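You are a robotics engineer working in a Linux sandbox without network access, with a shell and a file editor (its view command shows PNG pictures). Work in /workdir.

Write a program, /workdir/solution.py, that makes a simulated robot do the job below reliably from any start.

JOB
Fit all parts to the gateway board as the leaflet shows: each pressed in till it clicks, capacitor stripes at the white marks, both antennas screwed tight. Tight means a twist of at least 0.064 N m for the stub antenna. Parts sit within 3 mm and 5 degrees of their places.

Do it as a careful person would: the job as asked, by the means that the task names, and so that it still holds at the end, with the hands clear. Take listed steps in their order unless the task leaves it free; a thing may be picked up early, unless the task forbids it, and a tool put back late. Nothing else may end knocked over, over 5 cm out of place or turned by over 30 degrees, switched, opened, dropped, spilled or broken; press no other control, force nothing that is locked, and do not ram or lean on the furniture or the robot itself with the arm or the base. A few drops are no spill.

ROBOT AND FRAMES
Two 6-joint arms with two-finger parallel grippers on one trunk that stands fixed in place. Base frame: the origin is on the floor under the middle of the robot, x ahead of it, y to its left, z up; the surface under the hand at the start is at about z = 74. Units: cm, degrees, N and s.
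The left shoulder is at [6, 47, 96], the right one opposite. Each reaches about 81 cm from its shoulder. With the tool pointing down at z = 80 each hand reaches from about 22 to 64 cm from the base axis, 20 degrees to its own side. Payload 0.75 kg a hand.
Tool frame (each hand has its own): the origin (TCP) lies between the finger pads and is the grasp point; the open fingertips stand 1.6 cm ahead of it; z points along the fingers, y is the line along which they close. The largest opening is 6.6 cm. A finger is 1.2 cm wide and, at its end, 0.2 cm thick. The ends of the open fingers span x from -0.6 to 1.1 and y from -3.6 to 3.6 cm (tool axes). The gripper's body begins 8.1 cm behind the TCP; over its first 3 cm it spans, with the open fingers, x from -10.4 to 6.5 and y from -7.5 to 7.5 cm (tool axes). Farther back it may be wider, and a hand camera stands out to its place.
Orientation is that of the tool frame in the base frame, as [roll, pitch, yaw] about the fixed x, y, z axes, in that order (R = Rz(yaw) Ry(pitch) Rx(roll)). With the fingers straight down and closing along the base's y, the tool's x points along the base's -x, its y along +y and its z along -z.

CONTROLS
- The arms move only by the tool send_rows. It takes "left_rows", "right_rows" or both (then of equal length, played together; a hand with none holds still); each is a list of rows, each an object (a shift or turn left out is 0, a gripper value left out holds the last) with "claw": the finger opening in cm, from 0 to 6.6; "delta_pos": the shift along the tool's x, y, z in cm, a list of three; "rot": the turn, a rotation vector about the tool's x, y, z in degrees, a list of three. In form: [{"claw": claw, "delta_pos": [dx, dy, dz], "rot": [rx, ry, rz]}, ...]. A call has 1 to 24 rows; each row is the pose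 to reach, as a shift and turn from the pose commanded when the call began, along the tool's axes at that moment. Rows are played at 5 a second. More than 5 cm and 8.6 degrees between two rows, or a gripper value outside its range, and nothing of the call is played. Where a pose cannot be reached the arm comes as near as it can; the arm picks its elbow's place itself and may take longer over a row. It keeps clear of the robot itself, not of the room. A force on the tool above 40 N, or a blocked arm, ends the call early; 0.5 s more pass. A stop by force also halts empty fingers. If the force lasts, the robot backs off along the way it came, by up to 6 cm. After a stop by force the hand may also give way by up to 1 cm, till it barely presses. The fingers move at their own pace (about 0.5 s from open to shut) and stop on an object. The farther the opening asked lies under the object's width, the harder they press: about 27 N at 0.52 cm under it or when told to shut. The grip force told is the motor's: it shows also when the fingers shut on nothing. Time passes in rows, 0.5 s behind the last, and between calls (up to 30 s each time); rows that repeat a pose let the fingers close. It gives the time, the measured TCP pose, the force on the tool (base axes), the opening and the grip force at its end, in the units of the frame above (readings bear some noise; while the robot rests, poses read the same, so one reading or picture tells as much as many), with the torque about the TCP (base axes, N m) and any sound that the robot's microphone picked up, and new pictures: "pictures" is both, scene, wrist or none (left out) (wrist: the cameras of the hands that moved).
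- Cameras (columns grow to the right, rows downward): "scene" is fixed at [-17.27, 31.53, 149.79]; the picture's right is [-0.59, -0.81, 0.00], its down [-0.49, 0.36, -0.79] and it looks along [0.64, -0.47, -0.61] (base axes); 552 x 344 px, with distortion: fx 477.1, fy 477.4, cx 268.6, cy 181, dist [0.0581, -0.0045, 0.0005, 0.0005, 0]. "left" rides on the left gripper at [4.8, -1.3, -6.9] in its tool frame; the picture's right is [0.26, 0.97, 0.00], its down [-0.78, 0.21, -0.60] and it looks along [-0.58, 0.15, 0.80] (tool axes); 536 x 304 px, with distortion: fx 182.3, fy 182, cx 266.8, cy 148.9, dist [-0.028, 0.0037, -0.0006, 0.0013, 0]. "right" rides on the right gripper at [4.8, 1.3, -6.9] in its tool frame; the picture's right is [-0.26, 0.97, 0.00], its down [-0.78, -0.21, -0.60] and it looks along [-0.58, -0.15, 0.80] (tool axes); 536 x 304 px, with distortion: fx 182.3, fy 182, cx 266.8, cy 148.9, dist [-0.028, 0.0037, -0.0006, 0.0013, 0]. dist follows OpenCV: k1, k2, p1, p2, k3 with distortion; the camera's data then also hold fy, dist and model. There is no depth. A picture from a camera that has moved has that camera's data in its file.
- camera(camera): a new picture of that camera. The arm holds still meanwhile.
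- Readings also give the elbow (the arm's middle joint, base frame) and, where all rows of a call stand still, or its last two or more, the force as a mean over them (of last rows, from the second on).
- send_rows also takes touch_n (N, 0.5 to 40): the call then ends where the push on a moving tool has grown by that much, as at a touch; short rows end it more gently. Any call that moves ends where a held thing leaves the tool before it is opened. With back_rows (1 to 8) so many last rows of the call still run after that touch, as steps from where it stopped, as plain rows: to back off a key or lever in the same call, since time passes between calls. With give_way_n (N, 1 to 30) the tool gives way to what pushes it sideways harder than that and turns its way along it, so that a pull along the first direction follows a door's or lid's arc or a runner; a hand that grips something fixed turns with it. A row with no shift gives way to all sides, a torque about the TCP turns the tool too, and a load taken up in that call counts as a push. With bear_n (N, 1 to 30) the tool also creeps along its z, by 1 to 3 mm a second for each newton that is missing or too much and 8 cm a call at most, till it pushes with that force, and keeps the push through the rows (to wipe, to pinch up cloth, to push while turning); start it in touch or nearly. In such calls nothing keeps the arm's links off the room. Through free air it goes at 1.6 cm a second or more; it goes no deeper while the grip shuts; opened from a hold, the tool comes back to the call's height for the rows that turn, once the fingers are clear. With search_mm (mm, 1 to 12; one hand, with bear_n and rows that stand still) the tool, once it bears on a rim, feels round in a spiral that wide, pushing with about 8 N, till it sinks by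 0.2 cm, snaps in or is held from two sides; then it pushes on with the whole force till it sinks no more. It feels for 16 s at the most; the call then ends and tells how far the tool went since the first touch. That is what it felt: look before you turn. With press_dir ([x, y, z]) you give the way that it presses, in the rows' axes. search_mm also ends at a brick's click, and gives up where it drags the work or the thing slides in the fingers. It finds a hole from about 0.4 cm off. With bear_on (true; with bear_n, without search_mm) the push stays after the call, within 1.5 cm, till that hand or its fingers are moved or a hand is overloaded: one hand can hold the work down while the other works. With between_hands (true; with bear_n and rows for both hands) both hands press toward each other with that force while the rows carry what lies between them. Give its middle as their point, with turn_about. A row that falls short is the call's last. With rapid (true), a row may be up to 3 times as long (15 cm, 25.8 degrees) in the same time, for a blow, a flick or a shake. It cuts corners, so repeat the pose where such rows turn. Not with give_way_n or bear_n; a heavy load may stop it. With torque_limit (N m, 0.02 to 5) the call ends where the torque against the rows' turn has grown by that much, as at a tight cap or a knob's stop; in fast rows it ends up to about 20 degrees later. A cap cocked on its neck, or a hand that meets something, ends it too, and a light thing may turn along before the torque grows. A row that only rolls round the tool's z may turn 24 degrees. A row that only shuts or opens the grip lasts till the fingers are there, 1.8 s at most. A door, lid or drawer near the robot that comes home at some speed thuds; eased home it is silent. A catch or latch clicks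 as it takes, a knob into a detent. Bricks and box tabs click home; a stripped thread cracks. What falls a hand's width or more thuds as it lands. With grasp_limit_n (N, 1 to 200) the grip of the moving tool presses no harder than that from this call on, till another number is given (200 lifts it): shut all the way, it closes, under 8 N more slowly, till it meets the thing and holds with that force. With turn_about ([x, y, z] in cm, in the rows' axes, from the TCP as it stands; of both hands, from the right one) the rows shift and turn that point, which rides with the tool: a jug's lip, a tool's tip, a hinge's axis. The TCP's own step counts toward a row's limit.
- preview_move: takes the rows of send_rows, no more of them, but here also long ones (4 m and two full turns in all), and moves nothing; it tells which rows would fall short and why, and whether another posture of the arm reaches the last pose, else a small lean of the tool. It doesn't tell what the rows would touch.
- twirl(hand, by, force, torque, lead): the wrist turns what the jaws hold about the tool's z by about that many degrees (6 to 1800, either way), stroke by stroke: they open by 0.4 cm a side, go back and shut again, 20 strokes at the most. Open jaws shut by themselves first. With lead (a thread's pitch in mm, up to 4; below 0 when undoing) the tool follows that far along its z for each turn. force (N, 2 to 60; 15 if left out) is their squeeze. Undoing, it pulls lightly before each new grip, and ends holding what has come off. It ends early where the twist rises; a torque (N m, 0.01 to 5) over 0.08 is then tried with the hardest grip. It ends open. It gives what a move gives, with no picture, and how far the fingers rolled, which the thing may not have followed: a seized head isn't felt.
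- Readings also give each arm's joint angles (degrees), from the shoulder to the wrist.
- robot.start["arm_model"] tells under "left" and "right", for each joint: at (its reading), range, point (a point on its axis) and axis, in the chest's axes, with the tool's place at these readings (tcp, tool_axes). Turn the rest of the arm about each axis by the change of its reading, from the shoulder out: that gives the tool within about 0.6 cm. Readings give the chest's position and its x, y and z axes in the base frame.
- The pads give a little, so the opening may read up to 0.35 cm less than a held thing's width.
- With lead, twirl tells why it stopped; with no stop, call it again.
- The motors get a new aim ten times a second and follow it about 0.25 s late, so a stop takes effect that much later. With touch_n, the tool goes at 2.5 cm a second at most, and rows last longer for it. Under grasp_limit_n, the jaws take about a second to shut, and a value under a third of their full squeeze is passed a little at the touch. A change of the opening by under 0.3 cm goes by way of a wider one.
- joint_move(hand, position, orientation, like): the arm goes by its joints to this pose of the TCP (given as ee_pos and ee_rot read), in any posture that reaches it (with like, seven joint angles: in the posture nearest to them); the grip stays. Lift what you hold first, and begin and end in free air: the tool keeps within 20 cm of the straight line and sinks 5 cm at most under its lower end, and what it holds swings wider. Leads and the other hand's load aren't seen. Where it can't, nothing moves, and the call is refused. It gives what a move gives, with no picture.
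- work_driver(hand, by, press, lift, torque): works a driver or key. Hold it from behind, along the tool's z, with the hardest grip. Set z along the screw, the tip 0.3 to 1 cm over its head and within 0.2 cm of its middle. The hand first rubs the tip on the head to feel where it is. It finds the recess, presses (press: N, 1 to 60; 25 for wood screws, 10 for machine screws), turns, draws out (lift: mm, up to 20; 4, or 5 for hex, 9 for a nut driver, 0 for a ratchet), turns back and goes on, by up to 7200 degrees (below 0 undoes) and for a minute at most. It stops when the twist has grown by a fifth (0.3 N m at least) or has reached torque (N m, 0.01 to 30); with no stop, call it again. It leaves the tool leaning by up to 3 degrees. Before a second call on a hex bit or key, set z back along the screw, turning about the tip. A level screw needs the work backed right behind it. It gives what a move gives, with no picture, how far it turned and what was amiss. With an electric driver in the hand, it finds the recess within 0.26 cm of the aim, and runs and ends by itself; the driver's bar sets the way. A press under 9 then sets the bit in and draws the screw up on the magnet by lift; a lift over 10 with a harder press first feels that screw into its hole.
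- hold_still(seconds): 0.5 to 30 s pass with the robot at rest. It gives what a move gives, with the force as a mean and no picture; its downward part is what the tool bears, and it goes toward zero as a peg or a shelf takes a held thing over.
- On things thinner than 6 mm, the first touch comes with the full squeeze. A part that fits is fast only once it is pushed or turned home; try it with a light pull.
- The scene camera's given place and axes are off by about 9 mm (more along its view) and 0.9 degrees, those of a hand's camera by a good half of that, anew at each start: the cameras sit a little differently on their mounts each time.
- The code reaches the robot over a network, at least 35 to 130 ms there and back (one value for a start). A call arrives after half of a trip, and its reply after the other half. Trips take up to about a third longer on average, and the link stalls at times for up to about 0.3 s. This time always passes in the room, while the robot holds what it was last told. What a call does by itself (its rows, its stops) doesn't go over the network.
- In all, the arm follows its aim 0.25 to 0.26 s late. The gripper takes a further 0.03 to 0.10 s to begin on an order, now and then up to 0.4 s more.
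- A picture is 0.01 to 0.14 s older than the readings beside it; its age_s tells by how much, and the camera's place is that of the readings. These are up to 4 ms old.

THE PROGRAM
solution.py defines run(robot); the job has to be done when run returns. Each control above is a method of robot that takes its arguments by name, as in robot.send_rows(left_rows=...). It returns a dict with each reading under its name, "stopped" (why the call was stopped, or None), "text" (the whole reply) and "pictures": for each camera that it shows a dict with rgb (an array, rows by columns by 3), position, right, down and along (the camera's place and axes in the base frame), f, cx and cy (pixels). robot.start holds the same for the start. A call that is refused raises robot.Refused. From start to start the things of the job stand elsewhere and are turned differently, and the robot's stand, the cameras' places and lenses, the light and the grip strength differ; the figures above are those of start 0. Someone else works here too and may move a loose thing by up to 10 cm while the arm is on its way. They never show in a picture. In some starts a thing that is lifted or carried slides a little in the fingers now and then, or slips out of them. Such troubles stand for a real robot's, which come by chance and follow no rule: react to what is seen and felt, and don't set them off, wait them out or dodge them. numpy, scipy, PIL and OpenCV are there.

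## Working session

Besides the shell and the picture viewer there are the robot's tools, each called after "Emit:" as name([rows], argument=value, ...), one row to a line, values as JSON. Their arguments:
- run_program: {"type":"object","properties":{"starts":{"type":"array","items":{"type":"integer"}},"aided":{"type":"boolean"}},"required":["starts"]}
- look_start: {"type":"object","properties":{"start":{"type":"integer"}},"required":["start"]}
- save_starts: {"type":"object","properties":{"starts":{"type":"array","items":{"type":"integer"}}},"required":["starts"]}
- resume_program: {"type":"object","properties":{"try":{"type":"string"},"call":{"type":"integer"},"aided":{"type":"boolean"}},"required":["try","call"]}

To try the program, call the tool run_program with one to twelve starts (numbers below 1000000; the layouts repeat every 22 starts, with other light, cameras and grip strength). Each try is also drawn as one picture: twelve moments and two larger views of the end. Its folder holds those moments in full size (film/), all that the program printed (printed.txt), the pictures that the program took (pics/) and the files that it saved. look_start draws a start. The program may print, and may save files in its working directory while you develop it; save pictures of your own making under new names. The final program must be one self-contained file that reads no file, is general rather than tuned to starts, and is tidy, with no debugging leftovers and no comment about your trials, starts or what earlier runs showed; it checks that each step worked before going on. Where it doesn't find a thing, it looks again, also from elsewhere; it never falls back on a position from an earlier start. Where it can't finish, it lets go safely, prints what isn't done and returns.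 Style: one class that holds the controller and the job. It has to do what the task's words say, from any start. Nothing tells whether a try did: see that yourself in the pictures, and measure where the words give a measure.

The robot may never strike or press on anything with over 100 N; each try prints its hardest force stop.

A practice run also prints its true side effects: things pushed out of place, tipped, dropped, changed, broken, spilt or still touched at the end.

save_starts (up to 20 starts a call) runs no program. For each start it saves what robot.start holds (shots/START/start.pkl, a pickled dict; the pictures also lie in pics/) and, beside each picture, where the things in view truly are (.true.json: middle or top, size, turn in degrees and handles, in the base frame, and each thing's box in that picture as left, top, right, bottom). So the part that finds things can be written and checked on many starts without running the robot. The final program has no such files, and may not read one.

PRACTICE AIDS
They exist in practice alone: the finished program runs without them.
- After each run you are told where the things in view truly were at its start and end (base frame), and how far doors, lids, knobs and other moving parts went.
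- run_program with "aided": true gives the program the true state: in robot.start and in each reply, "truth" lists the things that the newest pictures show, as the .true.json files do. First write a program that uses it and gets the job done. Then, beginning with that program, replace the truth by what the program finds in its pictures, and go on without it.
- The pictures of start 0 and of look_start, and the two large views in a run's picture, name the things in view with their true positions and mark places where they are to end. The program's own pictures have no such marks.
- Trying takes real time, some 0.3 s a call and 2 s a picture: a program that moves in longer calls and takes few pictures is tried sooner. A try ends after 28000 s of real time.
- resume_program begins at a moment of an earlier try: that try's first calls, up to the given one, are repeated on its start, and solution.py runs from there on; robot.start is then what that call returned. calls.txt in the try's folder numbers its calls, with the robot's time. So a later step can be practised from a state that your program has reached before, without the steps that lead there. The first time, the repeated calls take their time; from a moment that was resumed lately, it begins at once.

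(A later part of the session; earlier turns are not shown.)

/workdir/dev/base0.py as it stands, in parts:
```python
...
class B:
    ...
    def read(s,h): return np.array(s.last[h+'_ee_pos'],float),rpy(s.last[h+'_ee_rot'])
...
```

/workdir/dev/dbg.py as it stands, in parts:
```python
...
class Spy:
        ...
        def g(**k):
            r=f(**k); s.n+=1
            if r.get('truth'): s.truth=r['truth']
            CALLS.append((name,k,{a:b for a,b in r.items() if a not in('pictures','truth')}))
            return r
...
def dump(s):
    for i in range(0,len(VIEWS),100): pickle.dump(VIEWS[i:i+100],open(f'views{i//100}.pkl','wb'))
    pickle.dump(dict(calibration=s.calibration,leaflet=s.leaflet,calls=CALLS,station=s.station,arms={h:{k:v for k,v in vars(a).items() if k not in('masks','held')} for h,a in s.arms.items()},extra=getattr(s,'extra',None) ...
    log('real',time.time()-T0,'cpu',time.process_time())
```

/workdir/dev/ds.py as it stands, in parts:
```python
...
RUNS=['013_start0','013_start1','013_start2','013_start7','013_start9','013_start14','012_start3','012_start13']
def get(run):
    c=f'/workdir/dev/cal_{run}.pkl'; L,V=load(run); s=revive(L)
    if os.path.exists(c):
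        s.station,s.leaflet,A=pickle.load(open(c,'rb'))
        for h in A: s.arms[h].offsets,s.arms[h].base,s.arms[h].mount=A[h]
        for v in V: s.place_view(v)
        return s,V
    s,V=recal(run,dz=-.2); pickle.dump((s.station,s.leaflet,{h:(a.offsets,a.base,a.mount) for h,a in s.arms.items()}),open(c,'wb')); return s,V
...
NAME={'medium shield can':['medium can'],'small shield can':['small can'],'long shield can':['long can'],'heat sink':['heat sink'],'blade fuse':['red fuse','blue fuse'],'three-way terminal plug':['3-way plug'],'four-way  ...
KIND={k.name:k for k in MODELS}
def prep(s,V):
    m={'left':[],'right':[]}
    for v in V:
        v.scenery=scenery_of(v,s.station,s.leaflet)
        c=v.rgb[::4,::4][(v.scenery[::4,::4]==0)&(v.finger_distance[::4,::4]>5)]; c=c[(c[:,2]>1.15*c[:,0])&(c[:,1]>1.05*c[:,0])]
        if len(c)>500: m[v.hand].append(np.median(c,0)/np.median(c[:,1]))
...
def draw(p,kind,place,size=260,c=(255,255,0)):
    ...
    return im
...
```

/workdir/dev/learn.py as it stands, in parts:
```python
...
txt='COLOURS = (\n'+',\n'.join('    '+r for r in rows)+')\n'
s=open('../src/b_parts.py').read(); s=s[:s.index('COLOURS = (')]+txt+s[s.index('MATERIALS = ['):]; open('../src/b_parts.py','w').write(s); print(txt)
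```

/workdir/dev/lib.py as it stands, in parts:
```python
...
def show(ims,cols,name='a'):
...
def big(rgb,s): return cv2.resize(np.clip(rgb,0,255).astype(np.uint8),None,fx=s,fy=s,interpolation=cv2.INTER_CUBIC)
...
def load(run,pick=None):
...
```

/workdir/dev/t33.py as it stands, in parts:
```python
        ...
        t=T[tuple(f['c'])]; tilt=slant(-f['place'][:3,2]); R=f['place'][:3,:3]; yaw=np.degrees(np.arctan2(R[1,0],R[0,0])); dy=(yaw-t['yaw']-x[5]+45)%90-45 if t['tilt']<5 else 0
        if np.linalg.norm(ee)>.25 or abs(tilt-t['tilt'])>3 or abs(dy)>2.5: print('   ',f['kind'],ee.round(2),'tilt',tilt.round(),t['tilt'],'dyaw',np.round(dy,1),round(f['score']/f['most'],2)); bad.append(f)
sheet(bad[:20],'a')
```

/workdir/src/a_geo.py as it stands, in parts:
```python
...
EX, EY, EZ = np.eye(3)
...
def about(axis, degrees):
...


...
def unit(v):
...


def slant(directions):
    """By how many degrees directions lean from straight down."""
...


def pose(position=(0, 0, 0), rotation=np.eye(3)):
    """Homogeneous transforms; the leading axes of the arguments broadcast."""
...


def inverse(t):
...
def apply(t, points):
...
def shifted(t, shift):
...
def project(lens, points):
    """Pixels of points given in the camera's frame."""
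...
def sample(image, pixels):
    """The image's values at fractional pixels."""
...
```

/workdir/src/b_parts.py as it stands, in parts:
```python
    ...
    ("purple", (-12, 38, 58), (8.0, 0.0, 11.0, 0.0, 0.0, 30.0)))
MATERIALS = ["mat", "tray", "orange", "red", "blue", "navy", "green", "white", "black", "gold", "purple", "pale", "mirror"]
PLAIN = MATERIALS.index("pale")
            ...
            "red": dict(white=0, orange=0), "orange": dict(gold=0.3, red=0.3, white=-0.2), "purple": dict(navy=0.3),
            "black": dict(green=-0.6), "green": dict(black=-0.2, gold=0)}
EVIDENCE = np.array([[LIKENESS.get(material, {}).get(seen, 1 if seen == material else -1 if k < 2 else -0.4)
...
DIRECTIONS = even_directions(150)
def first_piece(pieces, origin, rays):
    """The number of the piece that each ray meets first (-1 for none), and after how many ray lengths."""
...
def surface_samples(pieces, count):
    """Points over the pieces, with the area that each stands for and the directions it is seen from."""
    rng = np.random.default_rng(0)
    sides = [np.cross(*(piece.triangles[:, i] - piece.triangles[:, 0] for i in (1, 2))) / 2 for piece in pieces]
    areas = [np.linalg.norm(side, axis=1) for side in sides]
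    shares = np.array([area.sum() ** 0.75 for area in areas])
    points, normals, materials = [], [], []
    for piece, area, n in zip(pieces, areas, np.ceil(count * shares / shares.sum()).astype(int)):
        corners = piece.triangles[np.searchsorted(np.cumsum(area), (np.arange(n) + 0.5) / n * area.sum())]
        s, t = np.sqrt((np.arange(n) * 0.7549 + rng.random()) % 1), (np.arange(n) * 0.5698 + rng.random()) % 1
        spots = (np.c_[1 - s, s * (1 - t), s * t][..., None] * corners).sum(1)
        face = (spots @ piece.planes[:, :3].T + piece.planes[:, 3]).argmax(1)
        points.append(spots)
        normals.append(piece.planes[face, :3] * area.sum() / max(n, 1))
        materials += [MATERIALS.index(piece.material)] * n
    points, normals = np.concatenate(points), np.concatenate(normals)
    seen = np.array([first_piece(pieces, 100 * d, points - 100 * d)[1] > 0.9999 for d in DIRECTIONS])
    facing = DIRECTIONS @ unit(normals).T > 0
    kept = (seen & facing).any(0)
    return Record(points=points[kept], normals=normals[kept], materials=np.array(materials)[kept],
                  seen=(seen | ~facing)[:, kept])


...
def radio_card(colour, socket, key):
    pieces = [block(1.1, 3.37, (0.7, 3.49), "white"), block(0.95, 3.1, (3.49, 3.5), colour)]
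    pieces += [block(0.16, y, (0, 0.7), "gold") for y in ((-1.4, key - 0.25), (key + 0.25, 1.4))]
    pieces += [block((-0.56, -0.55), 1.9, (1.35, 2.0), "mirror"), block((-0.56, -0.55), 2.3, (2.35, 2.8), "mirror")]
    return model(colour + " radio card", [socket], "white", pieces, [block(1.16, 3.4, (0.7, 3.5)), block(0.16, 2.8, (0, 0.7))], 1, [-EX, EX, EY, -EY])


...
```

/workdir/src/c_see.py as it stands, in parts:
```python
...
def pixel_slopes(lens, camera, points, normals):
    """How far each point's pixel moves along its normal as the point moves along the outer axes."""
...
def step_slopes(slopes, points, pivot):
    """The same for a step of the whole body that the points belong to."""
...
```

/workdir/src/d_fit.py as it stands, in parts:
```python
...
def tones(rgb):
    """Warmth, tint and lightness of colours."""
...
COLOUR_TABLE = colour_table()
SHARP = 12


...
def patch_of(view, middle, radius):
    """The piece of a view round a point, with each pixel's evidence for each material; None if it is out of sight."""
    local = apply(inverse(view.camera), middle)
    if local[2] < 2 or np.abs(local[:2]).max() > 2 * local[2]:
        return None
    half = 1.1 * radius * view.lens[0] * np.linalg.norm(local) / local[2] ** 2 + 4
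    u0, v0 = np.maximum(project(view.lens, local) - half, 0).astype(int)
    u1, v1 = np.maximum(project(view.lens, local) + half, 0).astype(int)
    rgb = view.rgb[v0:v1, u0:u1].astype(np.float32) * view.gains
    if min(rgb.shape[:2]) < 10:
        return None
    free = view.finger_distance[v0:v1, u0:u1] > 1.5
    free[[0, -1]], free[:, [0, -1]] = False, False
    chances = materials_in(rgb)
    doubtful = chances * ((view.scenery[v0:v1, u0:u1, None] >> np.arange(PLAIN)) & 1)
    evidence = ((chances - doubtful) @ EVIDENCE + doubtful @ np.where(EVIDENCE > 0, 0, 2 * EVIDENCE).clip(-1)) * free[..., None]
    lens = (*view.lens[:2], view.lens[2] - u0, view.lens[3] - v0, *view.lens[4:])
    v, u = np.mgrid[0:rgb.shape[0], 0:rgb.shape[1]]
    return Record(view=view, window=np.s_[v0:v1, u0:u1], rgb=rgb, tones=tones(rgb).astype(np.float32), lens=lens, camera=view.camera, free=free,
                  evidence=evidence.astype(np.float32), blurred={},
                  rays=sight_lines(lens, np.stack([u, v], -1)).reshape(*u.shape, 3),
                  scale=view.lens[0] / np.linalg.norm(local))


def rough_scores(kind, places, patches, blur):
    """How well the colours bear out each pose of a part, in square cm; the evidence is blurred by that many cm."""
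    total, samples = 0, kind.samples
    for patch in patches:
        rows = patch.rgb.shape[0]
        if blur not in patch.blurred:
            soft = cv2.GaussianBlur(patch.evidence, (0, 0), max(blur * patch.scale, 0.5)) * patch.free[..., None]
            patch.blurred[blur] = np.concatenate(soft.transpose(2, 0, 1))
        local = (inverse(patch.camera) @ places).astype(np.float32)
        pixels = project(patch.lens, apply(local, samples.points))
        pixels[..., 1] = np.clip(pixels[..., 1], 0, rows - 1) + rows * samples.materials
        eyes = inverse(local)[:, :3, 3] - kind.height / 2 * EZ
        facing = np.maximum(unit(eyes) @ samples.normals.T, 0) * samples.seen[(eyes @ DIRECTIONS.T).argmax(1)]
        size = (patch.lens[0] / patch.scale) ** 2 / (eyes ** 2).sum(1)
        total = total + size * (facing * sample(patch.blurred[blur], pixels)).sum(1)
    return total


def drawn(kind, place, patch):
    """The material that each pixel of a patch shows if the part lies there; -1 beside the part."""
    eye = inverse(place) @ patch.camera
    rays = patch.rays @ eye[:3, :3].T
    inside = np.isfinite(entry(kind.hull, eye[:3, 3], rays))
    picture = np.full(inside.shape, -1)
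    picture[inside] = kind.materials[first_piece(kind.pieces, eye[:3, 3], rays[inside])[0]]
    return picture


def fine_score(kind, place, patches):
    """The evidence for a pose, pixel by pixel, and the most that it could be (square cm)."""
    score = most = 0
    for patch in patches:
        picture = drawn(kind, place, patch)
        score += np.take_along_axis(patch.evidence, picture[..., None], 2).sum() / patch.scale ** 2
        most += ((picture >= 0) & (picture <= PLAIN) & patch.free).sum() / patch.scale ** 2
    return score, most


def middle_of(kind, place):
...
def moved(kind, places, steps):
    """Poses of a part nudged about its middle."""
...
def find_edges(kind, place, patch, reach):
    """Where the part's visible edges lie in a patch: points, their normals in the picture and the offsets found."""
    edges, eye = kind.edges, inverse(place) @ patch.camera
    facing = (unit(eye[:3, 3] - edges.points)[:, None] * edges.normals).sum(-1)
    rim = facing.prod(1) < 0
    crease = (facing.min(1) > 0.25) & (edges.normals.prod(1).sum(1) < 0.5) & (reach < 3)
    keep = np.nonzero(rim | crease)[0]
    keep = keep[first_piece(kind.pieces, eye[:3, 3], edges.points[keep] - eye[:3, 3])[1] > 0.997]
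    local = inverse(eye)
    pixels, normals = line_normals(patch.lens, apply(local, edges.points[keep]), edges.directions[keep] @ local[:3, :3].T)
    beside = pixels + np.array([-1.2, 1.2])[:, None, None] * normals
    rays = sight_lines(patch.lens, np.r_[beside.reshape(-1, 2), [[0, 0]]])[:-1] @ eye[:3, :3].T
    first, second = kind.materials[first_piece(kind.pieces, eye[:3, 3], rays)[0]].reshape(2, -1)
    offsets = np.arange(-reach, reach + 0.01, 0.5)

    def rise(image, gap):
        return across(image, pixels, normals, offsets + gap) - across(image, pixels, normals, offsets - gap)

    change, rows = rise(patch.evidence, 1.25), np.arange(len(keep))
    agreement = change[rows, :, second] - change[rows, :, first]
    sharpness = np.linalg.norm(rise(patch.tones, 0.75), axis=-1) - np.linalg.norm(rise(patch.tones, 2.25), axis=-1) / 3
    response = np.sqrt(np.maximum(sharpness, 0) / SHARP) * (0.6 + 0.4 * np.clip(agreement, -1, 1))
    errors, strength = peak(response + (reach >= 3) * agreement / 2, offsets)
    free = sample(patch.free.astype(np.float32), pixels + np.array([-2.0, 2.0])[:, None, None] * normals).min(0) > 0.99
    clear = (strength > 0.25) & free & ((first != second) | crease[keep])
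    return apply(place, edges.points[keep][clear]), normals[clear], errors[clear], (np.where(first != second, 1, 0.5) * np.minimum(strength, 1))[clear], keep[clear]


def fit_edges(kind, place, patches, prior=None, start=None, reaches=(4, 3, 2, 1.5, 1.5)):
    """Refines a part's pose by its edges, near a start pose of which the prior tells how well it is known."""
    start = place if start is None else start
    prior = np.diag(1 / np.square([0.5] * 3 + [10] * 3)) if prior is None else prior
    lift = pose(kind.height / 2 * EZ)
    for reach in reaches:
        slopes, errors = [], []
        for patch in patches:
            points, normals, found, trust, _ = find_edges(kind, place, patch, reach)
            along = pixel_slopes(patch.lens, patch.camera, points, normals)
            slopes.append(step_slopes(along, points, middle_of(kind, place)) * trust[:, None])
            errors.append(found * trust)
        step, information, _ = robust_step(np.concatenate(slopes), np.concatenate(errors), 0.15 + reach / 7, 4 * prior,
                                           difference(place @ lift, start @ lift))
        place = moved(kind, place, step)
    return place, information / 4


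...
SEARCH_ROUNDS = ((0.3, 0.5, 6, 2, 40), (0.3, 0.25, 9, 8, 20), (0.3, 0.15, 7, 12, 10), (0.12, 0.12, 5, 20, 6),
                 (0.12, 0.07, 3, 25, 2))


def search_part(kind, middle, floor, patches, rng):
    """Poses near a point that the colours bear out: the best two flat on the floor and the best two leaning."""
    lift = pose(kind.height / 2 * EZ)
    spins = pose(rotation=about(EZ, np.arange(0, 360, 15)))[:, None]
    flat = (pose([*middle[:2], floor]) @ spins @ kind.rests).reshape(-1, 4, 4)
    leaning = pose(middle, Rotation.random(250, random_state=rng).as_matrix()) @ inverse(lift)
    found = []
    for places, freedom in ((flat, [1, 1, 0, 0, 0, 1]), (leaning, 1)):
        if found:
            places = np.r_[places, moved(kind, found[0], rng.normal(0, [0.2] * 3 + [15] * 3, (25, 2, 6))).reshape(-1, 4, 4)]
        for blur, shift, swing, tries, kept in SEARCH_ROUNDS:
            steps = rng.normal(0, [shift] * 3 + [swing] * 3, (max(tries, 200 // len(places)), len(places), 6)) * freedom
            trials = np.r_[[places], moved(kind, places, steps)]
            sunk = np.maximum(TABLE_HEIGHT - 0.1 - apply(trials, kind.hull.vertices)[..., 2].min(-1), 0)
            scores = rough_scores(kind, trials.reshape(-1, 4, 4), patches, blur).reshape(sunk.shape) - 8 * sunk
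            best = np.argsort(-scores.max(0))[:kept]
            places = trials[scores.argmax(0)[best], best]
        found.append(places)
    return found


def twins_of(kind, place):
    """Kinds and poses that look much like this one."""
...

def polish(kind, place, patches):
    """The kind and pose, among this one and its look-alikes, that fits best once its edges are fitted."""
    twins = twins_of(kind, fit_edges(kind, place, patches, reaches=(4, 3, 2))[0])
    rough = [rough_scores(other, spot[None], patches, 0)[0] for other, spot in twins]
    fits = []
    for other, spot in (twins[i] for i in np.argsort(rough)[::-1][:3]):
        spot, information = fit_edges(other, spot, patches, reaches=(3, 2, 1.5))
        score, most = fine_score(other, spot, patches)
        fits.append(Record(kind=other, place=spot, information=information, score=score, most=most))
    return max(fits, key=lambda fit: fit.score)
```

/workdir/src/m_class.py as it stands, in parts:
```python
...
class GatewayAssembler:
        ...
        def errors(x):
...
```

```bash
cd /workdir; python - <<'E'
p='src/d_fit.py'; s=open(p).read()
a=s.index("def polish(")
s=s[:a]+'''def laid(kind, place, floor):
    """The nearest pose in which a part rests flat on the floor."""
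    ups = kind.rests[:, 2, :3] @ place[:3, :3].T
    up = ups[ups[:, 2].argmax()]
    if kind.name == "capacitor" and abs(place[2, 2]) < 0.7:
        up = unit(EZ - place[2, 2] * place[:3, 2])
    elif kind.name == "capacitor" and place[2, 2] > 0:
        up = place[:3, 2]
    place = moved(kind, place, np.r_[0, 0, 0, unit(np.cross(up, EZ)) * slant(-up)])
    return shifted(place, (floor - apply(place, kind.hull.vertices)[:, 2].min()) * EZ)


def resting_prior(kind, place):
    """How well the pose of a part that rests flat is known beforehand."""
    prior = np.diag(1 / np.square([0.5, 0.5, 0.07, 0.5, 0.5, 10]))
    if kind.name == "capacitor":
        off_axis = np.eye(3) - np.outer(place[:3, 2], place[:3, 2])
        prior[3:, 3:] = off_axis @ prior[3:, 3:] @ off_axis + np.eye(3) / 100
    return prior


def polish(kind, place, patches, floor=None):
    """The best of a pose and its look-alikes once their edges are fitted; flat on the floor if one is given."""
    def refined(other, spot, reaches):
        return fit_edges(other, spot, patches, None if floor is None else resting_prior(other, spot), reaches=reaches)

    twins = twins_of(kind, refined(kind, place, (4, 3, 2))[0])
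    if floor is not None:
        twins = [(other, laid(other, spot, floor)) for other, spot in twins]
    rough = [rough_scores(other, spot[None], patches, 0)[0] for other, spot in twins]
    fits = []
    for other, spot in (twins[i] for i in np.argsort(rough)[::-1][:3]):
        spot, information = refined(other, spot, (3, 2, 1.5))
        score, most = fine_score(other, spot, patches)
        fits.append(Record(kind=other, place=spot, information=information, score=score, most=most, flat=floor is not None))
    return max(fits, key=lambda fit: fit.score)


def recognise(kinds, middle, floor, patches, may_lean, rng):
    """The kind of part and the pose that best explain what the patches show round a point."""
    starts = []
    for kind in kinds:
        flat, leaning = search_part(kind, middle, floor, patches, rng, may_lean)
        starts += [(kind, place, floor) for place in flat] + [(kind, place, None) for place in leaning]
    rough = np.array([rough_scores(kind, place[None], patches, 0)[0] for kind, place, _ in starts])
    lying = np.array([level is not None for _, _, level in starts])
    chosen = [i for group, count in ((lying, 2 + (len(kinds) > 1)), (~lying, 1 + (len(kinds) > 1)))
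              for i in [i for i in np.argsort(-rough) if group[i]][:count]]
    fits = [polish(starts[i][0], starts[i][1], patches, starts[i][2]) for i in chosen]
    return max(fits, key=lambda fit: fit.score - (0 if fit.flat else LEAN_DOUBT * fit.most))
'''
s=s.replace("def search_part(kind, middle, floor, patches, rng):","def search_part(kind, middle, floor, patches, rng, may_lean):")
s=s.replace("""    for places, freedom in ((flat, [1, 1, 0, 0, 0, 1]), (leaning, 1)):
        if found:""","""    for places, freedom in ((flat, [1, 1, 0, 0, 0, 1]), (leaning, 1)):
        if found and not may_lean:
            return found[0], []
        if found:""")
s=s.replace("SHARP = 12","SHARP = 12\nLEAN_DOUBT = 0.04")
open(p,'w').write(s)
E
cd dev; cat > t26.py <<'E'
from ds import *
import sys
FITS=[]; rng=np.random.default_rng(0)
for r in RUNS[int(sys.argv[1])::2]:
    s,V=get(r); prep(s,V); C=[v for v in V if not isinstance(v.tag,str)]
    for a,b in zip(C[::2],C[1::2]):
        assert a.tag[0]==b.tag[0]
        n,c=a.tag; t0=time.process_time(); P=[p for p in (patch_of(v,c,4.2) for v in (a,b)) if p]
        l=apply(inverse(s.station),c); fl=74+.48*(-7.62<l[0]<10.62 and 18.1<abs(l[1])<44.9)
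        kinds=[k for k in MODELS if k.colour==KIND[NAME[n][0]].colour or k.name in NAME[n]]
        f=recognise(kinds,c,fl,P,True,rng); sc,most,kn,pl=f.score,f.most,f.kind.name,f.place
        if kn not in NAME[n]: print('WRONG',r,n,kn,sc/most)
        for p in P: p.view=Record(rgb=p.view.rgb,lens=p.view.lens,camera=p.view.camera,gains=p.view.gains,finger_distance=p.view.finger_distance,scenery=p.view.scenery)
        FITS.append(dict(run=r,kind=kn,place=pl,score=sc,most=most,c=c,flat=f.flat,views=[p.view for p in P],t=time.process_time()-t0))
        for v in FITS[-1]['views']:
            m=np.zeros(v.rgb.shape[:2],bool); m[patch_of(v,c,5).window]=True; v.rgb=cv2.imencode('.png',v.rgb*m[...,None])[1]; v.scenery=cv2.imencode('.png',v.scenery)[1]; v.finger_distance=cv2.imencode('.png',np.clip(v.finger_distance,0,255).astype(np.uint8))[1]
pickle.dump(FITS,open(f'fits{sys.argv[1]}.pkl','wb'))
print(np.mean([f['t'] for f in FITS]))
E
sed -i "s/round(f\['score'\]\/f\['most'\],2))/round(f['score']\/f['most'],2),f['flat'])/" t33.py
time (python t26.py 0 & python t26.py 1; wait); python t33.py
```

```text
WRONG 013_start1 four-way terminal plug 3-way plug 0.8890097309856189
WRONG 012_start13 three-way terminal plug 5-way plug 0.6021267311666447
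1.6646694026301376
WRONG 013_start2 four-way terminal plug 3-way plug 0.7678647915000841
WRONG 013_start9 four-way terminal plug 3-way plug 0.8159494631124702
WRONG 012_start3 radio card medium can 0.535174188802919
1.6912023866400003
013_start0 [-0.09 -0.52 -0.04  0.04 -0.07 -0.69] median err [0.055 0.023 0.051]
    heat sink [0.02 0.11 0.13] tilt 11.0 16 dyaw 0 0.74 False
    relay [ 0.07  0.   -0.09] tilt 0.0 0 dyaw 7.3 0.69 True
    purple radio card [-0.01 -0.06  0.01] tilt 90.0 85 dyaw 0 0.89 True
    capacitor [0.06 0.2  0.51] tilt 97.0 90 dyaw 0 0.0 False
013_start1 [ 0.02 -0.14 -0.05  0.03  0.15 -0.19] median err [0.036 0.058 0.038]
    heat sink [0.21 0.17 0.04] tilt 17.0 0 dyaw -5.6 0.71 False
    relay [ 0.01 -0.08 -0.07] tilt 0.0 5 dyaw 0 0.81 True
    3-way plug [ 0.12 -0.18 -0.33] tilt 164.0 0 dyaw 1.9 0.89 False
013_start2 [ 0.05  0.28 -0.03 -0.06 -0.15  0.32] median err [0.036 0.057 0.052]
    relay [-0.    0.15 -0.05] tilt 0.0 0 dyaw -4.5 0.73 True
    heat sink [-0.2   0.26 -0.05] tilt 0.0 0 dyaw -11.9 0.59 True
    3-way plug [-0.   -0.04 -0.31] tilt 102.0 0 dyaw 7.6 0.77 False
    relay [ 0.04 -0.09 -0.01] tilt 0.0 0 dyaw -8.8 0.78 True
013_start7 [-0.2   0.1  -0.04  0.01 -0.01  0.23] median err [0.031 0.032 0.042]
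    capacitor [-0.28 -0.15  0.02] tilt 90.0 90 dyaw 0 0.57 True
    capacitor [-0.24 -0.23  0.09] tilt 90.0 90 dyaw 0 0.7 True
013_start9 [-0.51 -0.58 -0.03 -0.02  0.01 -0.57] median err [0.02  0.049 0.045]
    3-way plug [ 0.03 -0.07 -0.3 ] tilt 86.0 0 dyaw -2.1 0.82 False
013_start14 [ 0.2  -0.3  -0.02  0.01 -0.09 -0.36] median err [0.037 0.048 0.053]
    relay [ 0.06  0.07 -0.06] tilt 0.0 0 dyaw -3.2 0.77 True
    heat sink [0.11 0.04 0.54] tilt 16.0 8 dyaw 0 0.59 False
    4-way plug [ 0.18  0.06 -0.35] tilt 90.0 0 dyaw 5.2 0.76 True
012_start3 [-0.14 -0.24 -0.04 -0.03  0.14 -0.42] median err [0.029 0.046 0.031]
    medium can [-4.41 -0.54  0.1 ] tilt 1.0 90 dyaw 0 0.54 False
    capacitor [-0.06 -0.05 -0.02] tilt 90.0 95 dyaw 0 0.57 True
012_start13 [-0.06 -0.95 -0.02  0.02  0.02 -0.81] median err [0.044 0.035 0.051]
    capacitor [ 0.06 -0.4  -0.21] tilt 122.0 65 dyaw 0 0.5 False
    5-way plug [-0.02 -0.96  0.17] tilt 90.0 51 dyaw 0 0.6 True
    blue fuse [-0.12  0.   -0.38] tilt 145.0 87 dyaw 0 0.4 False
    4-way plug [ 0.05 -0.   -0.59] tilt 168.0 0 dyaw -0.1 0.7 False
real	2m33.556s
user	4m43.453s
sys	0m3.273s
```

View /workdir/v/a.png

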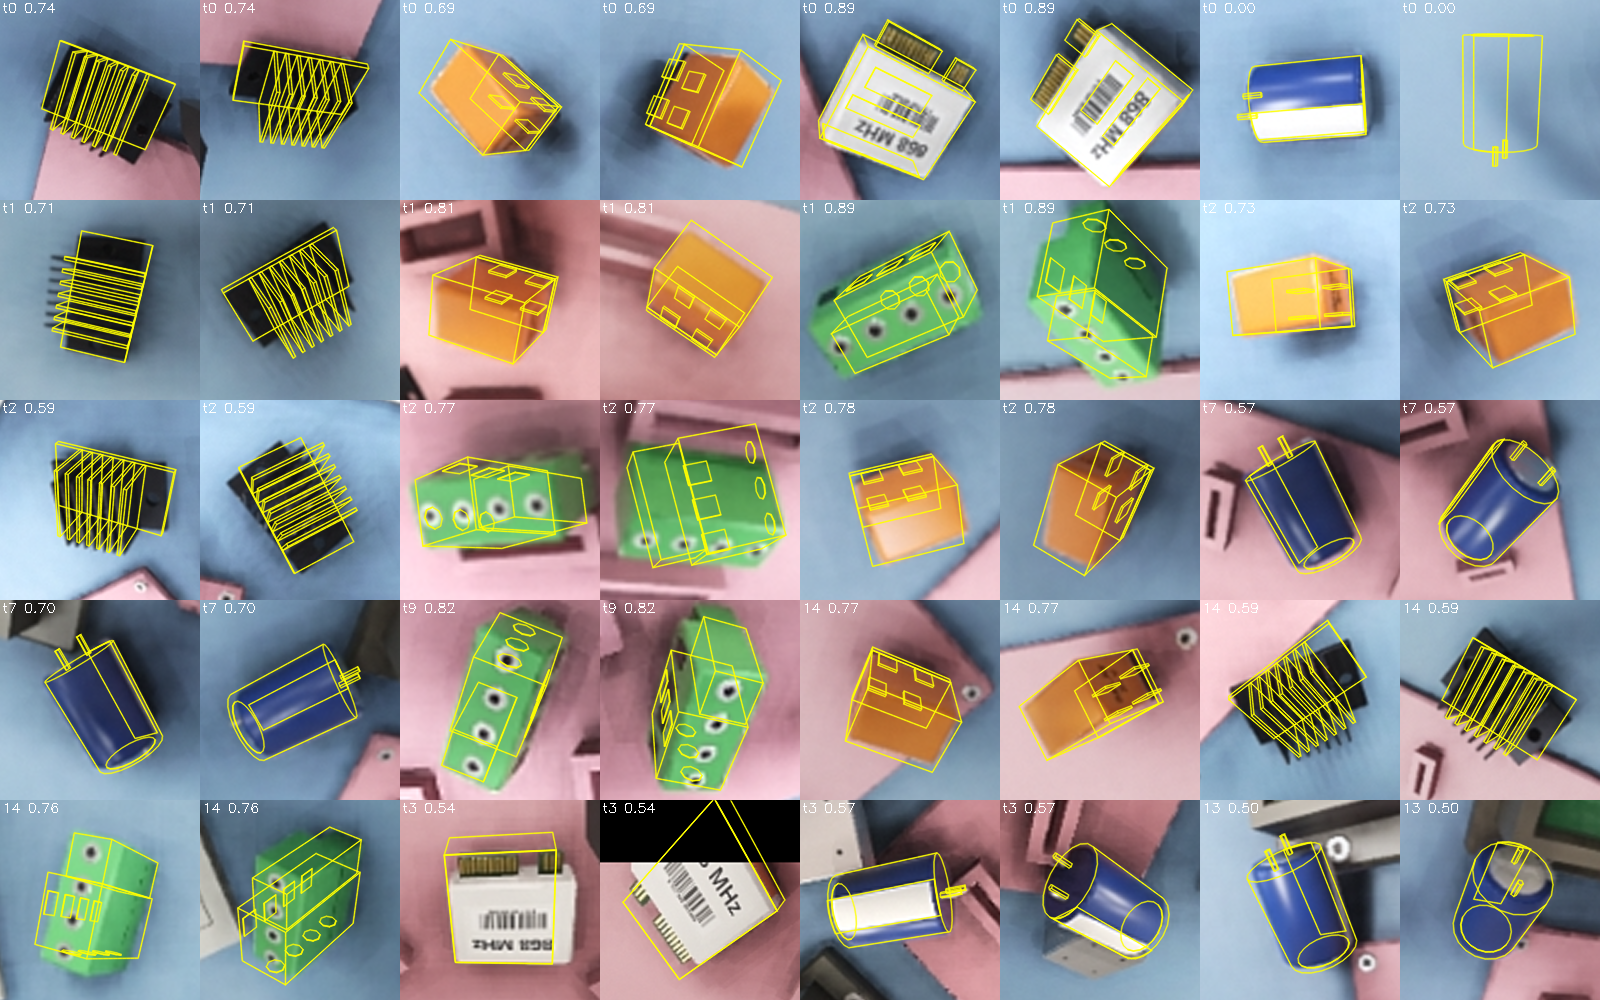

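```bash
cd /workdir/dev; cat > t42.py <<'E'
from ds import *
F=fits(); TR={}
for r in RUNS:
    for d in pickle.load(open(f'../runs/{r}/views0.pkl','rb')) if r.startswith('013') else []:
        for t in d['truth']: TR[r,tuple(t['centre'])]=t
print({t['name']:t['size'] for t in TR.values()})
ims=[]
for f in F:
    t=TR.get((f['run'],tuple(f['c'])))
    if t and 'four' in t['name']:
        print(f['run'],t['centre'],t['yaw'],t['tilt'],t['foot_top_z'],f['kind'],f['score'])
        k=KIND['4-way plug']; best=None
        for dy in (0,90,180,270):
            pl=pose([*t['centre'][:2],t['foot_top_z'][0]],about(EZ,t['yaw']+dy))
            pl,_=fit_edges(k,pl,f['P'],resting_prior(k,pl),reaches=(6,4,3,2,1.5)); sc=fine_score(k,pl,f['P'])
            if best is None or sc[0]>best[0][0]: best=sc,pl
        print(best[0],best[1][:3,3]); ims+=[draw(p,k,best[1],260) for p in f['P']]
show(ims,6)
E
python t42.py
```

```text
{'medium shield can': [3.7, 2.9, 1.2], 'small shield can': [2.7, 2.7, 1.2], 'long shield can': [4.9, 2.5, 1.2], 'heat sink': [4.4, 2.6, 2.0], 'blade fuse': [0.6, 1.9, 1.9], 'three-way terminal plug': [2.3, 1.4, 2.5], 'four-way terminal plug': [3.0, 1.4, 2.5], 'five-way terminal plug': [3.8, 1.4, 2.5], 'plug-in relay': [1.6, 2.4, 3.4], 'capacitor': [2.2, 2.2, 3.6], 'radio card': [3.4, 1.2, 3.5], 'stub antenna': [1.4, 1.4, 5.8]}
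013_start0 [68.8, -16.6, 75.2] -12.0 0 [74.0, 76.5] 4-way plug 10.267187380606037
(np.float64(7.512695656668877), np.float64(15.648474452817046)) [ 68.827 -16.926  74.014]
013_start2 [50.8, -2.2, 75.7] 89.0 0 [74.5, 77.0] 3-way plug 9.282643530426242
(np.float64(9.067307504206406), np.float64(15.383608729481558)) [50.855 -2.009 74.488]
013_start9 [52.3, -1.8, 75.7] -30.0 0 [74.5, 77.0] 3-way plug 8.994634133124517
(np.float64(1.1379483274142783), np.float64(15.498696236595254)) [52.374 -1.602 74.467]
013_start1 [55.7, 18.9, 75.2] -78.0 0 [74.0, 76.5] 3-way plug 10.73840842071305
(np.float64(11.929268867746849), np.float64(14.591842657365074)) [55.694 18.772 73.915]
013_start7 [35.3, 24.1, 75.2] -147.0 0 [74.0, 76.5] 4-way plug 12.77720685640401
(np.float64(12.747492942632213), np.float64(15.540850971214702)) [35.114 24.199 74.019]
013_start14 [62.5, 7.9, 75.2] 63.0 0 [74.0, 76.5] 4-way plug 11.636215184138308
(np.float64(13.778184564624283), np.float64(15.861096409429429)) [62.851  7.584 74.01 ]
```

View /workdir/v/a.png

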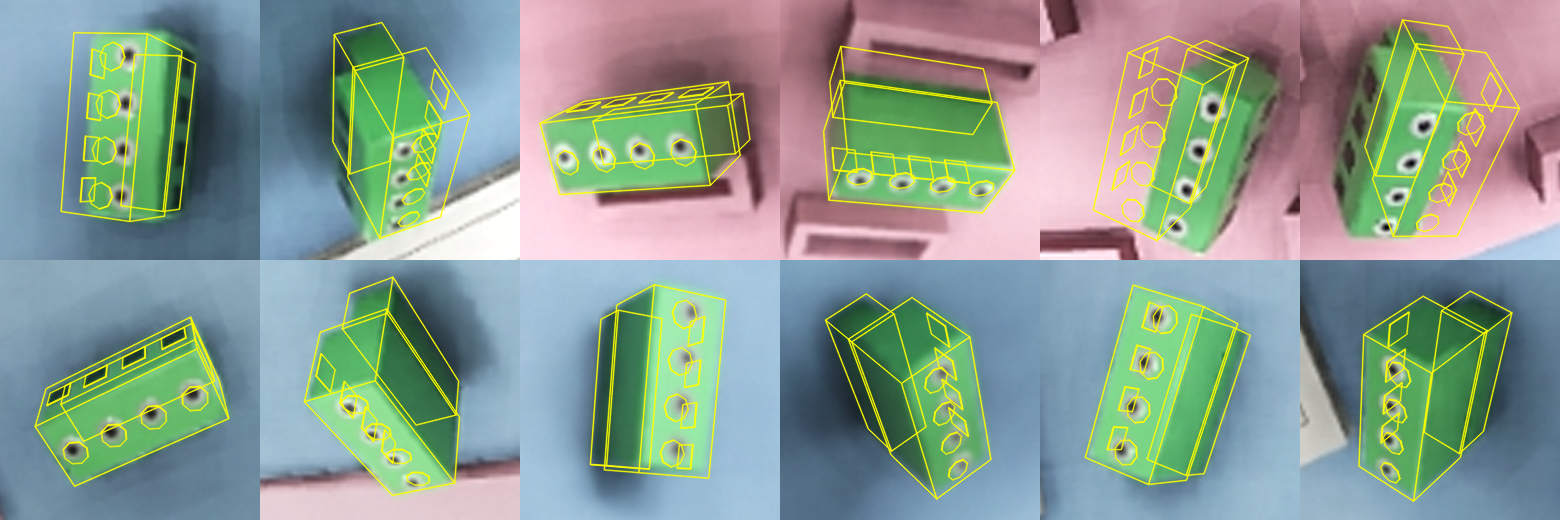

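```bash
cd /workdir/dev; cat > t43.py <<'E'
from ds import *
F=fits(); rng=np.random.default_rng(0)
for k in MODELS:
    sm=k.samples; print(k.name,len(sm.points),np.linalg.norm(sm.normals,axis=1).sum().round(1),np.abs(sm.normals.sum(0)).round(1), end=' | ')
    # projected area: samples vs exact
    e=[]
    for d in DIRECTIONS[::7]:
        i=(DIRECTIONS@d).argmax(); a=(np.maximum(sm.normals@d,0)*sm.seen[i]).sum()
        u=unit(np.cross(d,[.3,.5,.8])); w=np.cross(d,u); g=np.mgrid[-4:4:.05,-4:4:.05].reshape(2,-1).T
        P=g[:,:1]*u+g[:,1:]*w+k.height/2*EZ; b=(first_piece(k.pieces,300*d,P-300*d)[0]>=0).sum()*.0025; e.append(a/b)
    print(np.percentile(e,[0,50,100]).round(2))
E
python t43.py
```

```text
medium can 165 37.2 [0.2 0.  0.3] | [0.97 1.   1.02]
small can 171 27.6 [0.2 0.  0.1] | [0.96 1.   1.02]
long can 165 42.2 [0.2 0.  0.3] | [0.99 1.   1.03]
heat sink 251 92.5 [2.9 0.  0.9] | [0.8  0.94 1.18]
red fuse 225 8.7 [0. 0. 0.] | [0.92 0.99 1.02]
blue fuse 225 8.7 [0. 0. 0.] | [0.92 0.99 1.02]
3-way plug 200 22.9 [0.3 0.  0.2] | [0.96 0.99 1.03]
4-way plug 196 28.5 [0.1 0.  0.3] | [0.94 0.98 1.03]
5-way plug 196 34.8 [0.7 0.1 0.1] | [0.92 1.   1.04]
relay 217 32.4 [0.6 0.  0.1] | [0.92 1.   1.05]
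capacitor 199 30.8 [0.6 0.  0. ] | [0.97 1.01 1.11]
orange radio card 193 35.6 [0.7 0.  0.4] | [0.93 0.98 1.04]
purple radio card 194 35.9 [0.7 0.  0.6] | [0.93 0.98 1.08]
antenna 239 22.2 [0.1 0.  0. ] | [0.99 1.   1.01]
```

```bash
cd /workdir/dev; cat > t44.py <<'E'
from ds import *
F=fits(); rng=np.random.default_rng(0)
f=[f for f in F if f['run']=='013_start1' and abs(f['c'][0]-55.7)<.1][0]; k=KIND['4-way plug']; P=f['P']
pl=max((fit_edges(k,p,P,resting_prior(k,p),reaches=(6,4,3,2,1.5))[0] for p in [pose([55.7,18.9,74],about(EZ,-78+d)) for d in (90,270)]),key=lambda p:fine_score(k,p,P)[0])
print([rough_scores(k,pl[None],P,b) for b in (.3,.12,0)],fine_score(k,pl,P))
for i in range(3):
  A,B=search_part(k,f['c'],74,P,rng,True)
  for p in (*A,*B): print([rough_scores(k,p[None],P,b) for b in (.3,.12,0)],fine_score(k,p,P),p[2,:3])
print([np.linalg.norm(p.rays[0,0]) for p in P],[p.rgb.shape for p in P])
show([big(127+127*p.evidence[...,MATERIALS.index('green')],6)[...,None].repeat(3,2) for p in P]+[big(p.rgb,6) for p in P],2)
E
python t44.py
```

```text
[array([5.763]), array([8.435]), array([10.15])] (np.float64(11.929268867746849), np.float64(14.591842657365074))
[array([6.668]), array([8.477]), array([9.305])] (np.float64(10.056497816671275), np.float64(14.979752183326653)) [0. 1. 0.]
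[array([6.672]), array([8.465]), array([9.247])] (np.float64(10.184692735784418), np.float64(15.120094811796305)) [0. 1. 0.]
[array([6.916]), array([9.105]), array([9.664])] (np.float64(10.246239603919593), np.float64(14.364004136123672)) [ 0.49   0.229 -0.841]
[array([6.662]), array([8.503]), array([9.046])] (np.float64(9.834623173389222), np.float64(16.064979098312634)) [ 0.882  0.064 -0.467]
[array([6.687]), array([8.461]), array([9.108])] (np.float64(9.983345247067955), np.float64(14.930177409692018)) [0. 1. 0.]
[array([6.657]), array([8.456]), array([9.265])] (np.float64(10.196644808552453), np.float64(15.133587326542278)) [0. 1. 0.]
[array([6.884]), array([9.294]), array([9.963])] (np.float64(10.444814151581738), np.float64(15.269433074062729)) [ 0.596  0.332 -0.731]
[array([6.722]), array([8.528]), array([9.135])] (np.float64(10.229426565609298), np.float64(15.184695393667887)) [ 0.006  1.    -0.017]
[array([6.699]), array([8.465]), array([9.056])] (np.float64(9.984407359371728), np.float64(14.921182399861367)) [0. 1. 0.]
[array([6.634]), array([8.426]), array([9.19])] (np.float64(9.876870034335887), np.float64(14.880398196925249)) [0. 1. 0.]
[array([7.156]), array([9.697]), array([10.85])] (np.float64(11.423979844942611), np.float64(14.463663689282555)) [ 0.047 -0.084 -0.995]
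[array([6.692]), array([8.539]), array([9.405])] (np.float64(10.200965500426369), np.float64(15.01777676996208)) [0.012 0.998 0.054]
[np.float64(1.2837359532838457), np.float64(1.2708473844050678)] [(155, 156, 3), (152, 152, 3)]
```

```bash
cd /workdir; python - <<'E'
p='src/d_fit.py'; s=open(p).read()
a=s.index("def rough_scores("); b=s.index("def drawn(")
s=s[:a]+'''def softened(patch, kind, blur):
    """A patch's evidence for a part's materials, one below the other, blurred; details are widened first."""
    if (blur, kind.name) not in patch.blurred:
        layers = []
        for material in kind.samples.palette:
            layer, width = patch.evidence[..., material], 2 * int(0.7 * blur * patch.scale) + 1
            if MATERIALS[material] != kind.colour:
                layer = cv2.dilate(layer, np.ones((width, width)))
            layers.append(cv2.GaussianBlur(layer, (0, 0), max(blur * patch.scale, 0.5)) * patch.free)
        patch.blurred[blur, kind.name] = np.concatenate(layers)
    return patch.blurred[blur, kind.name]


def rough_scores(kind, places, patches, blur):
    """How well the colours bear out each pose of a part, in square cm; the evidence is blurred by that many cm."""
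    total, samples = 0, kind.samples
    for patch in patches:
        rows = patch.rgb.shape[0]
        local = (inverse(patch.camera) @ places).astype(np.float32)
        pixels = project(patch.lens, apply(local, samples.points))
        pixels[..., 1] = np.clip(pixels[..., 1], 0, rows - 1) + rows * samples.layers
        eyes = inverse(local)[:, :3, 3] - kind.height / 2 * EZ
        facing = np.maximum(unit(eyes) @ samples.normals.T, 0) * samples.seen[(eyes @ DIRECTIONS.T).argmax(1)]
        size = (patch.lens[0] / patch.scale) ** 2 / (eyes ** 2).sum(1)
        total = total + size * (facing * sample(softened(patch, kind, blur), pixels)).sum(1)
    return total


'''+s[b:]
s=s.replace('''    """The evidence for a pose, pixel by pixel, and the most that it could be (square cm)."""
    score = most = 0
    for patch in patches:
        picture = drawn(kind, place, patch)
''','''    """The evidence for a pose from pixels and edges, and the area of the part in sight (square cm)."""
    score = most = 0
    for patch in patches:
        picture = drawn(kind, place, patch)
        edges = find_edges(kind, place, patch, 1.5)
        score += 0.04 * (edges.weights * (edges.strength * np.exp(-edges.errors ** 2) - 0.3)).sum()
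''')
a=s.index("    free = sample(patch.free.astype"); b=s.index("def fit_edges(")
s=s[:a]+'''    free = sample(patch.free.astype(np.float32), pixels + np.array([-2.0, 2.0])[:, None, None] * normals).min(0) > 0.99
    clear = free & ((first != second) | crease[keep])
    return Record(points=apply(place, edges.points[keep][clear]), normals=normals[clear], errors=errors[clear],
                  weights=np.where(first != second, 1, 0.5)[clear], strength=np.minimum(strength, 1)[clear])


'''+s[b:]
s=s.replace('''            points, normals, found, trust, _ = find_edges(kind, place, patch, reach)
            along = pixel_slopes(patch.lens, patch.camera, points, normals)
            slopes.append(step_slopes(along, points, middle_of(kind, place)) * trust[:, None])
            errors.append(found * trust)
''','''            edges = find_edges(kind, place, patch, reach)
            trust = edges.weights * edges.strength * (edges.strength > 0.25)
            along = pixel_slopes(patch.lens, patch.camera, edges.points, edges.normals)
            slopes.append(step_slopes(along, edges.points, middle_of(kind, place)) * trust[:, None])
            errors.append(edges.errors * trust)
''')
s=s.replace('''            best = np.argsort(-scores.max(0))[:kept]
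            places = trials[scores.argmax(0)[best], best]
''','''            best = np.argsort(-scores.max(0))[:3 * kept]
            places = distinct(kind, trials[scores.argmax(0)[best], best])[:kept]
''')
s=s.replace('''def search_part(''','''def distinct(kind, places):
    """The poses that differ clearly from all before them."""
    turned = (places[:, None, :3, :3] @ kind.symmetry).reshape(len(places), -1, 9)
    alike = (turned @ places[:, :3, :3].reshape(-1, 9).T).max(1) > 1 + 2 * np.cos(np.radians(14))
    middles = apply(places, [kind.height / 2 * EZ])[:, 0]
    alike &= np.linalg.norm(middles[:, None] - middles, axis=-1) < 0.6
    return places[~np.tril(alike, -1).any(1)]


def search_part(''')
s=s.replace("(0.12, 0.07, 3, 25, 2))","(0.06, 0.07, 3, 25, 3))")
s=s.replace("(25, 2, 6))).reshape(-1, 4, 4)]","(16, len(found[0]), 6))).reshape(-1, 4, 4)]")
s=s.replace('''    lens = (*view.lens[:2]''','''    scale, tone = view.lens[0] / np.linalg.norm(local), tones(rgb).astype(np.float32)
    ink = cv2.morphologyEx(tone[..., 2], cv2.MORPH_BLACKHAT, np.ones((2 * int(0.15 * scale) + 3,) * 2))
    evidence[..., MATERIALS.index("print")] += free * np.clip(cv2.GaussianBlur(ink, (0, 0), 0.08 * scale) / 6 - 1, -1, 1)
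    lens = (*view.lens[:2]''')
s=s.replace("tones=tones(rgb).astype(np.float32), lens","tones=tone, lens").replace("scale=view.lens[0] / np.linalg.norm(local))","scale=scale)")
s=s.replace("((picture >= 0) & (picture <= PLAIN) & patch.free)","((picture >= 0) & (picture != MATERIALS.index(\"mirror\")) & patch.free)")
open(p,'w').write(s)
p='src/b_parts.py'; s=open(p).read()
s=s.replace('"purple", "pale", "mirror"]','"purple", "pale", "mirror",\n             "print"]')
s=s.replace('"black": dict(green=-0.6),','"print": dict(white=1, black=0.5), "black": dict(green=-0.6),')
s=s.replace('(1.35, 2.0), "mirror")','(1.35, 2.0), "print")').replace('(2.35, 2.8), "mirror")','(2.35, 2.8), "print")')
s=s.replace('''    return Record(points=points[kept], normals=normals[kept], materials=np.array(materials)[kept],
                  seen=(seen | ~facing)[:, kept])''','''    palette, layers = np.unique(np.array(materials)[kept], return_inverse=True)
    return Record(points=points[kept], normals=normals[kept], palette=palette, layers=layers, seen=(seen | ~facing)[:, kept])''')
open(p,'w').write(s)
E
cd dev; time (python t26.py 0 & python t26.py 1; wait); python t33.py
```

```text
WRONG 013_start2 four-way terminal plug 3-way plug 0.8228269938528245
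WRONG 013_start9 four-way terminal plug 3-way plug 0.8755056134789084
WRONG 012_start3 radio card small can 1.064845292110436
1.591004480013334
WRONG 012_start13 three-way terminal plug 5-way plug 0.5973714780109638
1.61768426649315
013_start0 [-0.09 -0.52 -0.03  0.05 -0.21 -0.67] median err [0.047 0.023 0.033]
    heat sink [-0.03  0.   -0.02] tilt 1.0 16 dyaw 0 0.73 True
    relay [0.11 0.03 0.14] tilt 7.0 0 dyaw 3.2 0.83 False
    orange radio card [ 0.02 -0.03  0.01] tilt 89.0 85 dyaw 0 1.17 False
    capacitor [0.07 0.19 0.48] tilt 97.0 90 dyaw 0 0.06 False
013_start1 [ 0.04 -0.14 -0.06  0.02  0.16 -0.2 ] median err [0.036 0.051 0.032]
    heat sink [0.17 0.02 0.19] tilt 12.0 0 dyaw -5.4 0.8 False
013_start2 [ 0.04  0.26 -0.04 -0.05 -0.12  0.33] median err [0.033 0.058 0.056]
    relay [-0.01  0.14 -0.06] tilt 0.0 0 dyaw -4.4 0.79 True
    red fuse [ 0.02  0.02 -0.  ] tilt 91.0 87 dyaw 0 0.98 False
    heat sink [ 0.12  0.19 -0.11] tilt 10.0 0 dyaw -2.0 0.77 False
    3-way plug [-0.03  0.04 -0.44] tilt 94.0 0 dyaw 7.5 0.82 False
    relay [ 0.03 -0.1  -0.03] tilt 0.0 0 dyaw -9.1 0.79 True
013_start7 [-0.2   0.1  -0.03  0.01 -0.02  0.24] median err [0.03  0.032 0.034]
    capacitor [-0.3  -0.15 -0.01] tilt 90.0 90 dyaw 0 0.63 True
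    capacitor [-0.25 -0.23  0.03] tilt 90.0 90 dyaw 0 0.74 True
013_start9 [-0.5  -0.59 -0.04 -0.01  0.07 -0.59] median err [0.02 0.06 0.04]
    heat sink [0.   0.13 0.17] tilt 14.0 0 dyaw -0.5 1.04 False
    3-way plug [-0.17 -0.16 -0.37] tilt 173.0 0 dyaw 0.9 0.88 False
013_start14 [ 0.22 -0.28 -0.   -0.01 -0.08 -0.34] median err [0.032 0.052 0.048]
    heat sink [ 0.24 -0.06  0.15] tilt 16.0 8 dyaw 0 0.81 False
    relay [-0.01  0.03 -0.1 ] tilt 9.0 0 dyaw 3.8 0.86 False
012_start3 [-0.14 -0.22 -0.03 -0.03  0.14 -0.41] median err [0.031 0.058 0.042]
    small can [-4.68 -0.21  0.  ] tilt 3.0 90 dyaw 0 1.06 False
    capacitor [-0.58 -0.17  0.04] tilt 90.0 90 dyaw 0 -0.02 True
012_start13 [-0.08 -0.94 -0.04  0.06 -0.01 -0.83] median err [0.056 0.034 0.057]
    relay [ 0.06 -0.06  0.04] tilt 6.0 0 dyaw 2.6 0.8 False
    capacitor [0.14 0.19 0.3 ] tilt 90.0 65 dyaw 0 0.5 True
    5-way plug [-0.03 -0.91  0.17] tilt 90.0 51 dyaw 0 0.6 True
    heat sink [0.12 0.05 0.25] tilt 20.0 0 dyaw 4.3 0.78 False
    blue fuse [ 0.   -0.   -0.18] tilt 118.0 87 dyaw 0 0.19 False
real	2m17.866s
user	4m28.633s
sys	0m2.186s
```

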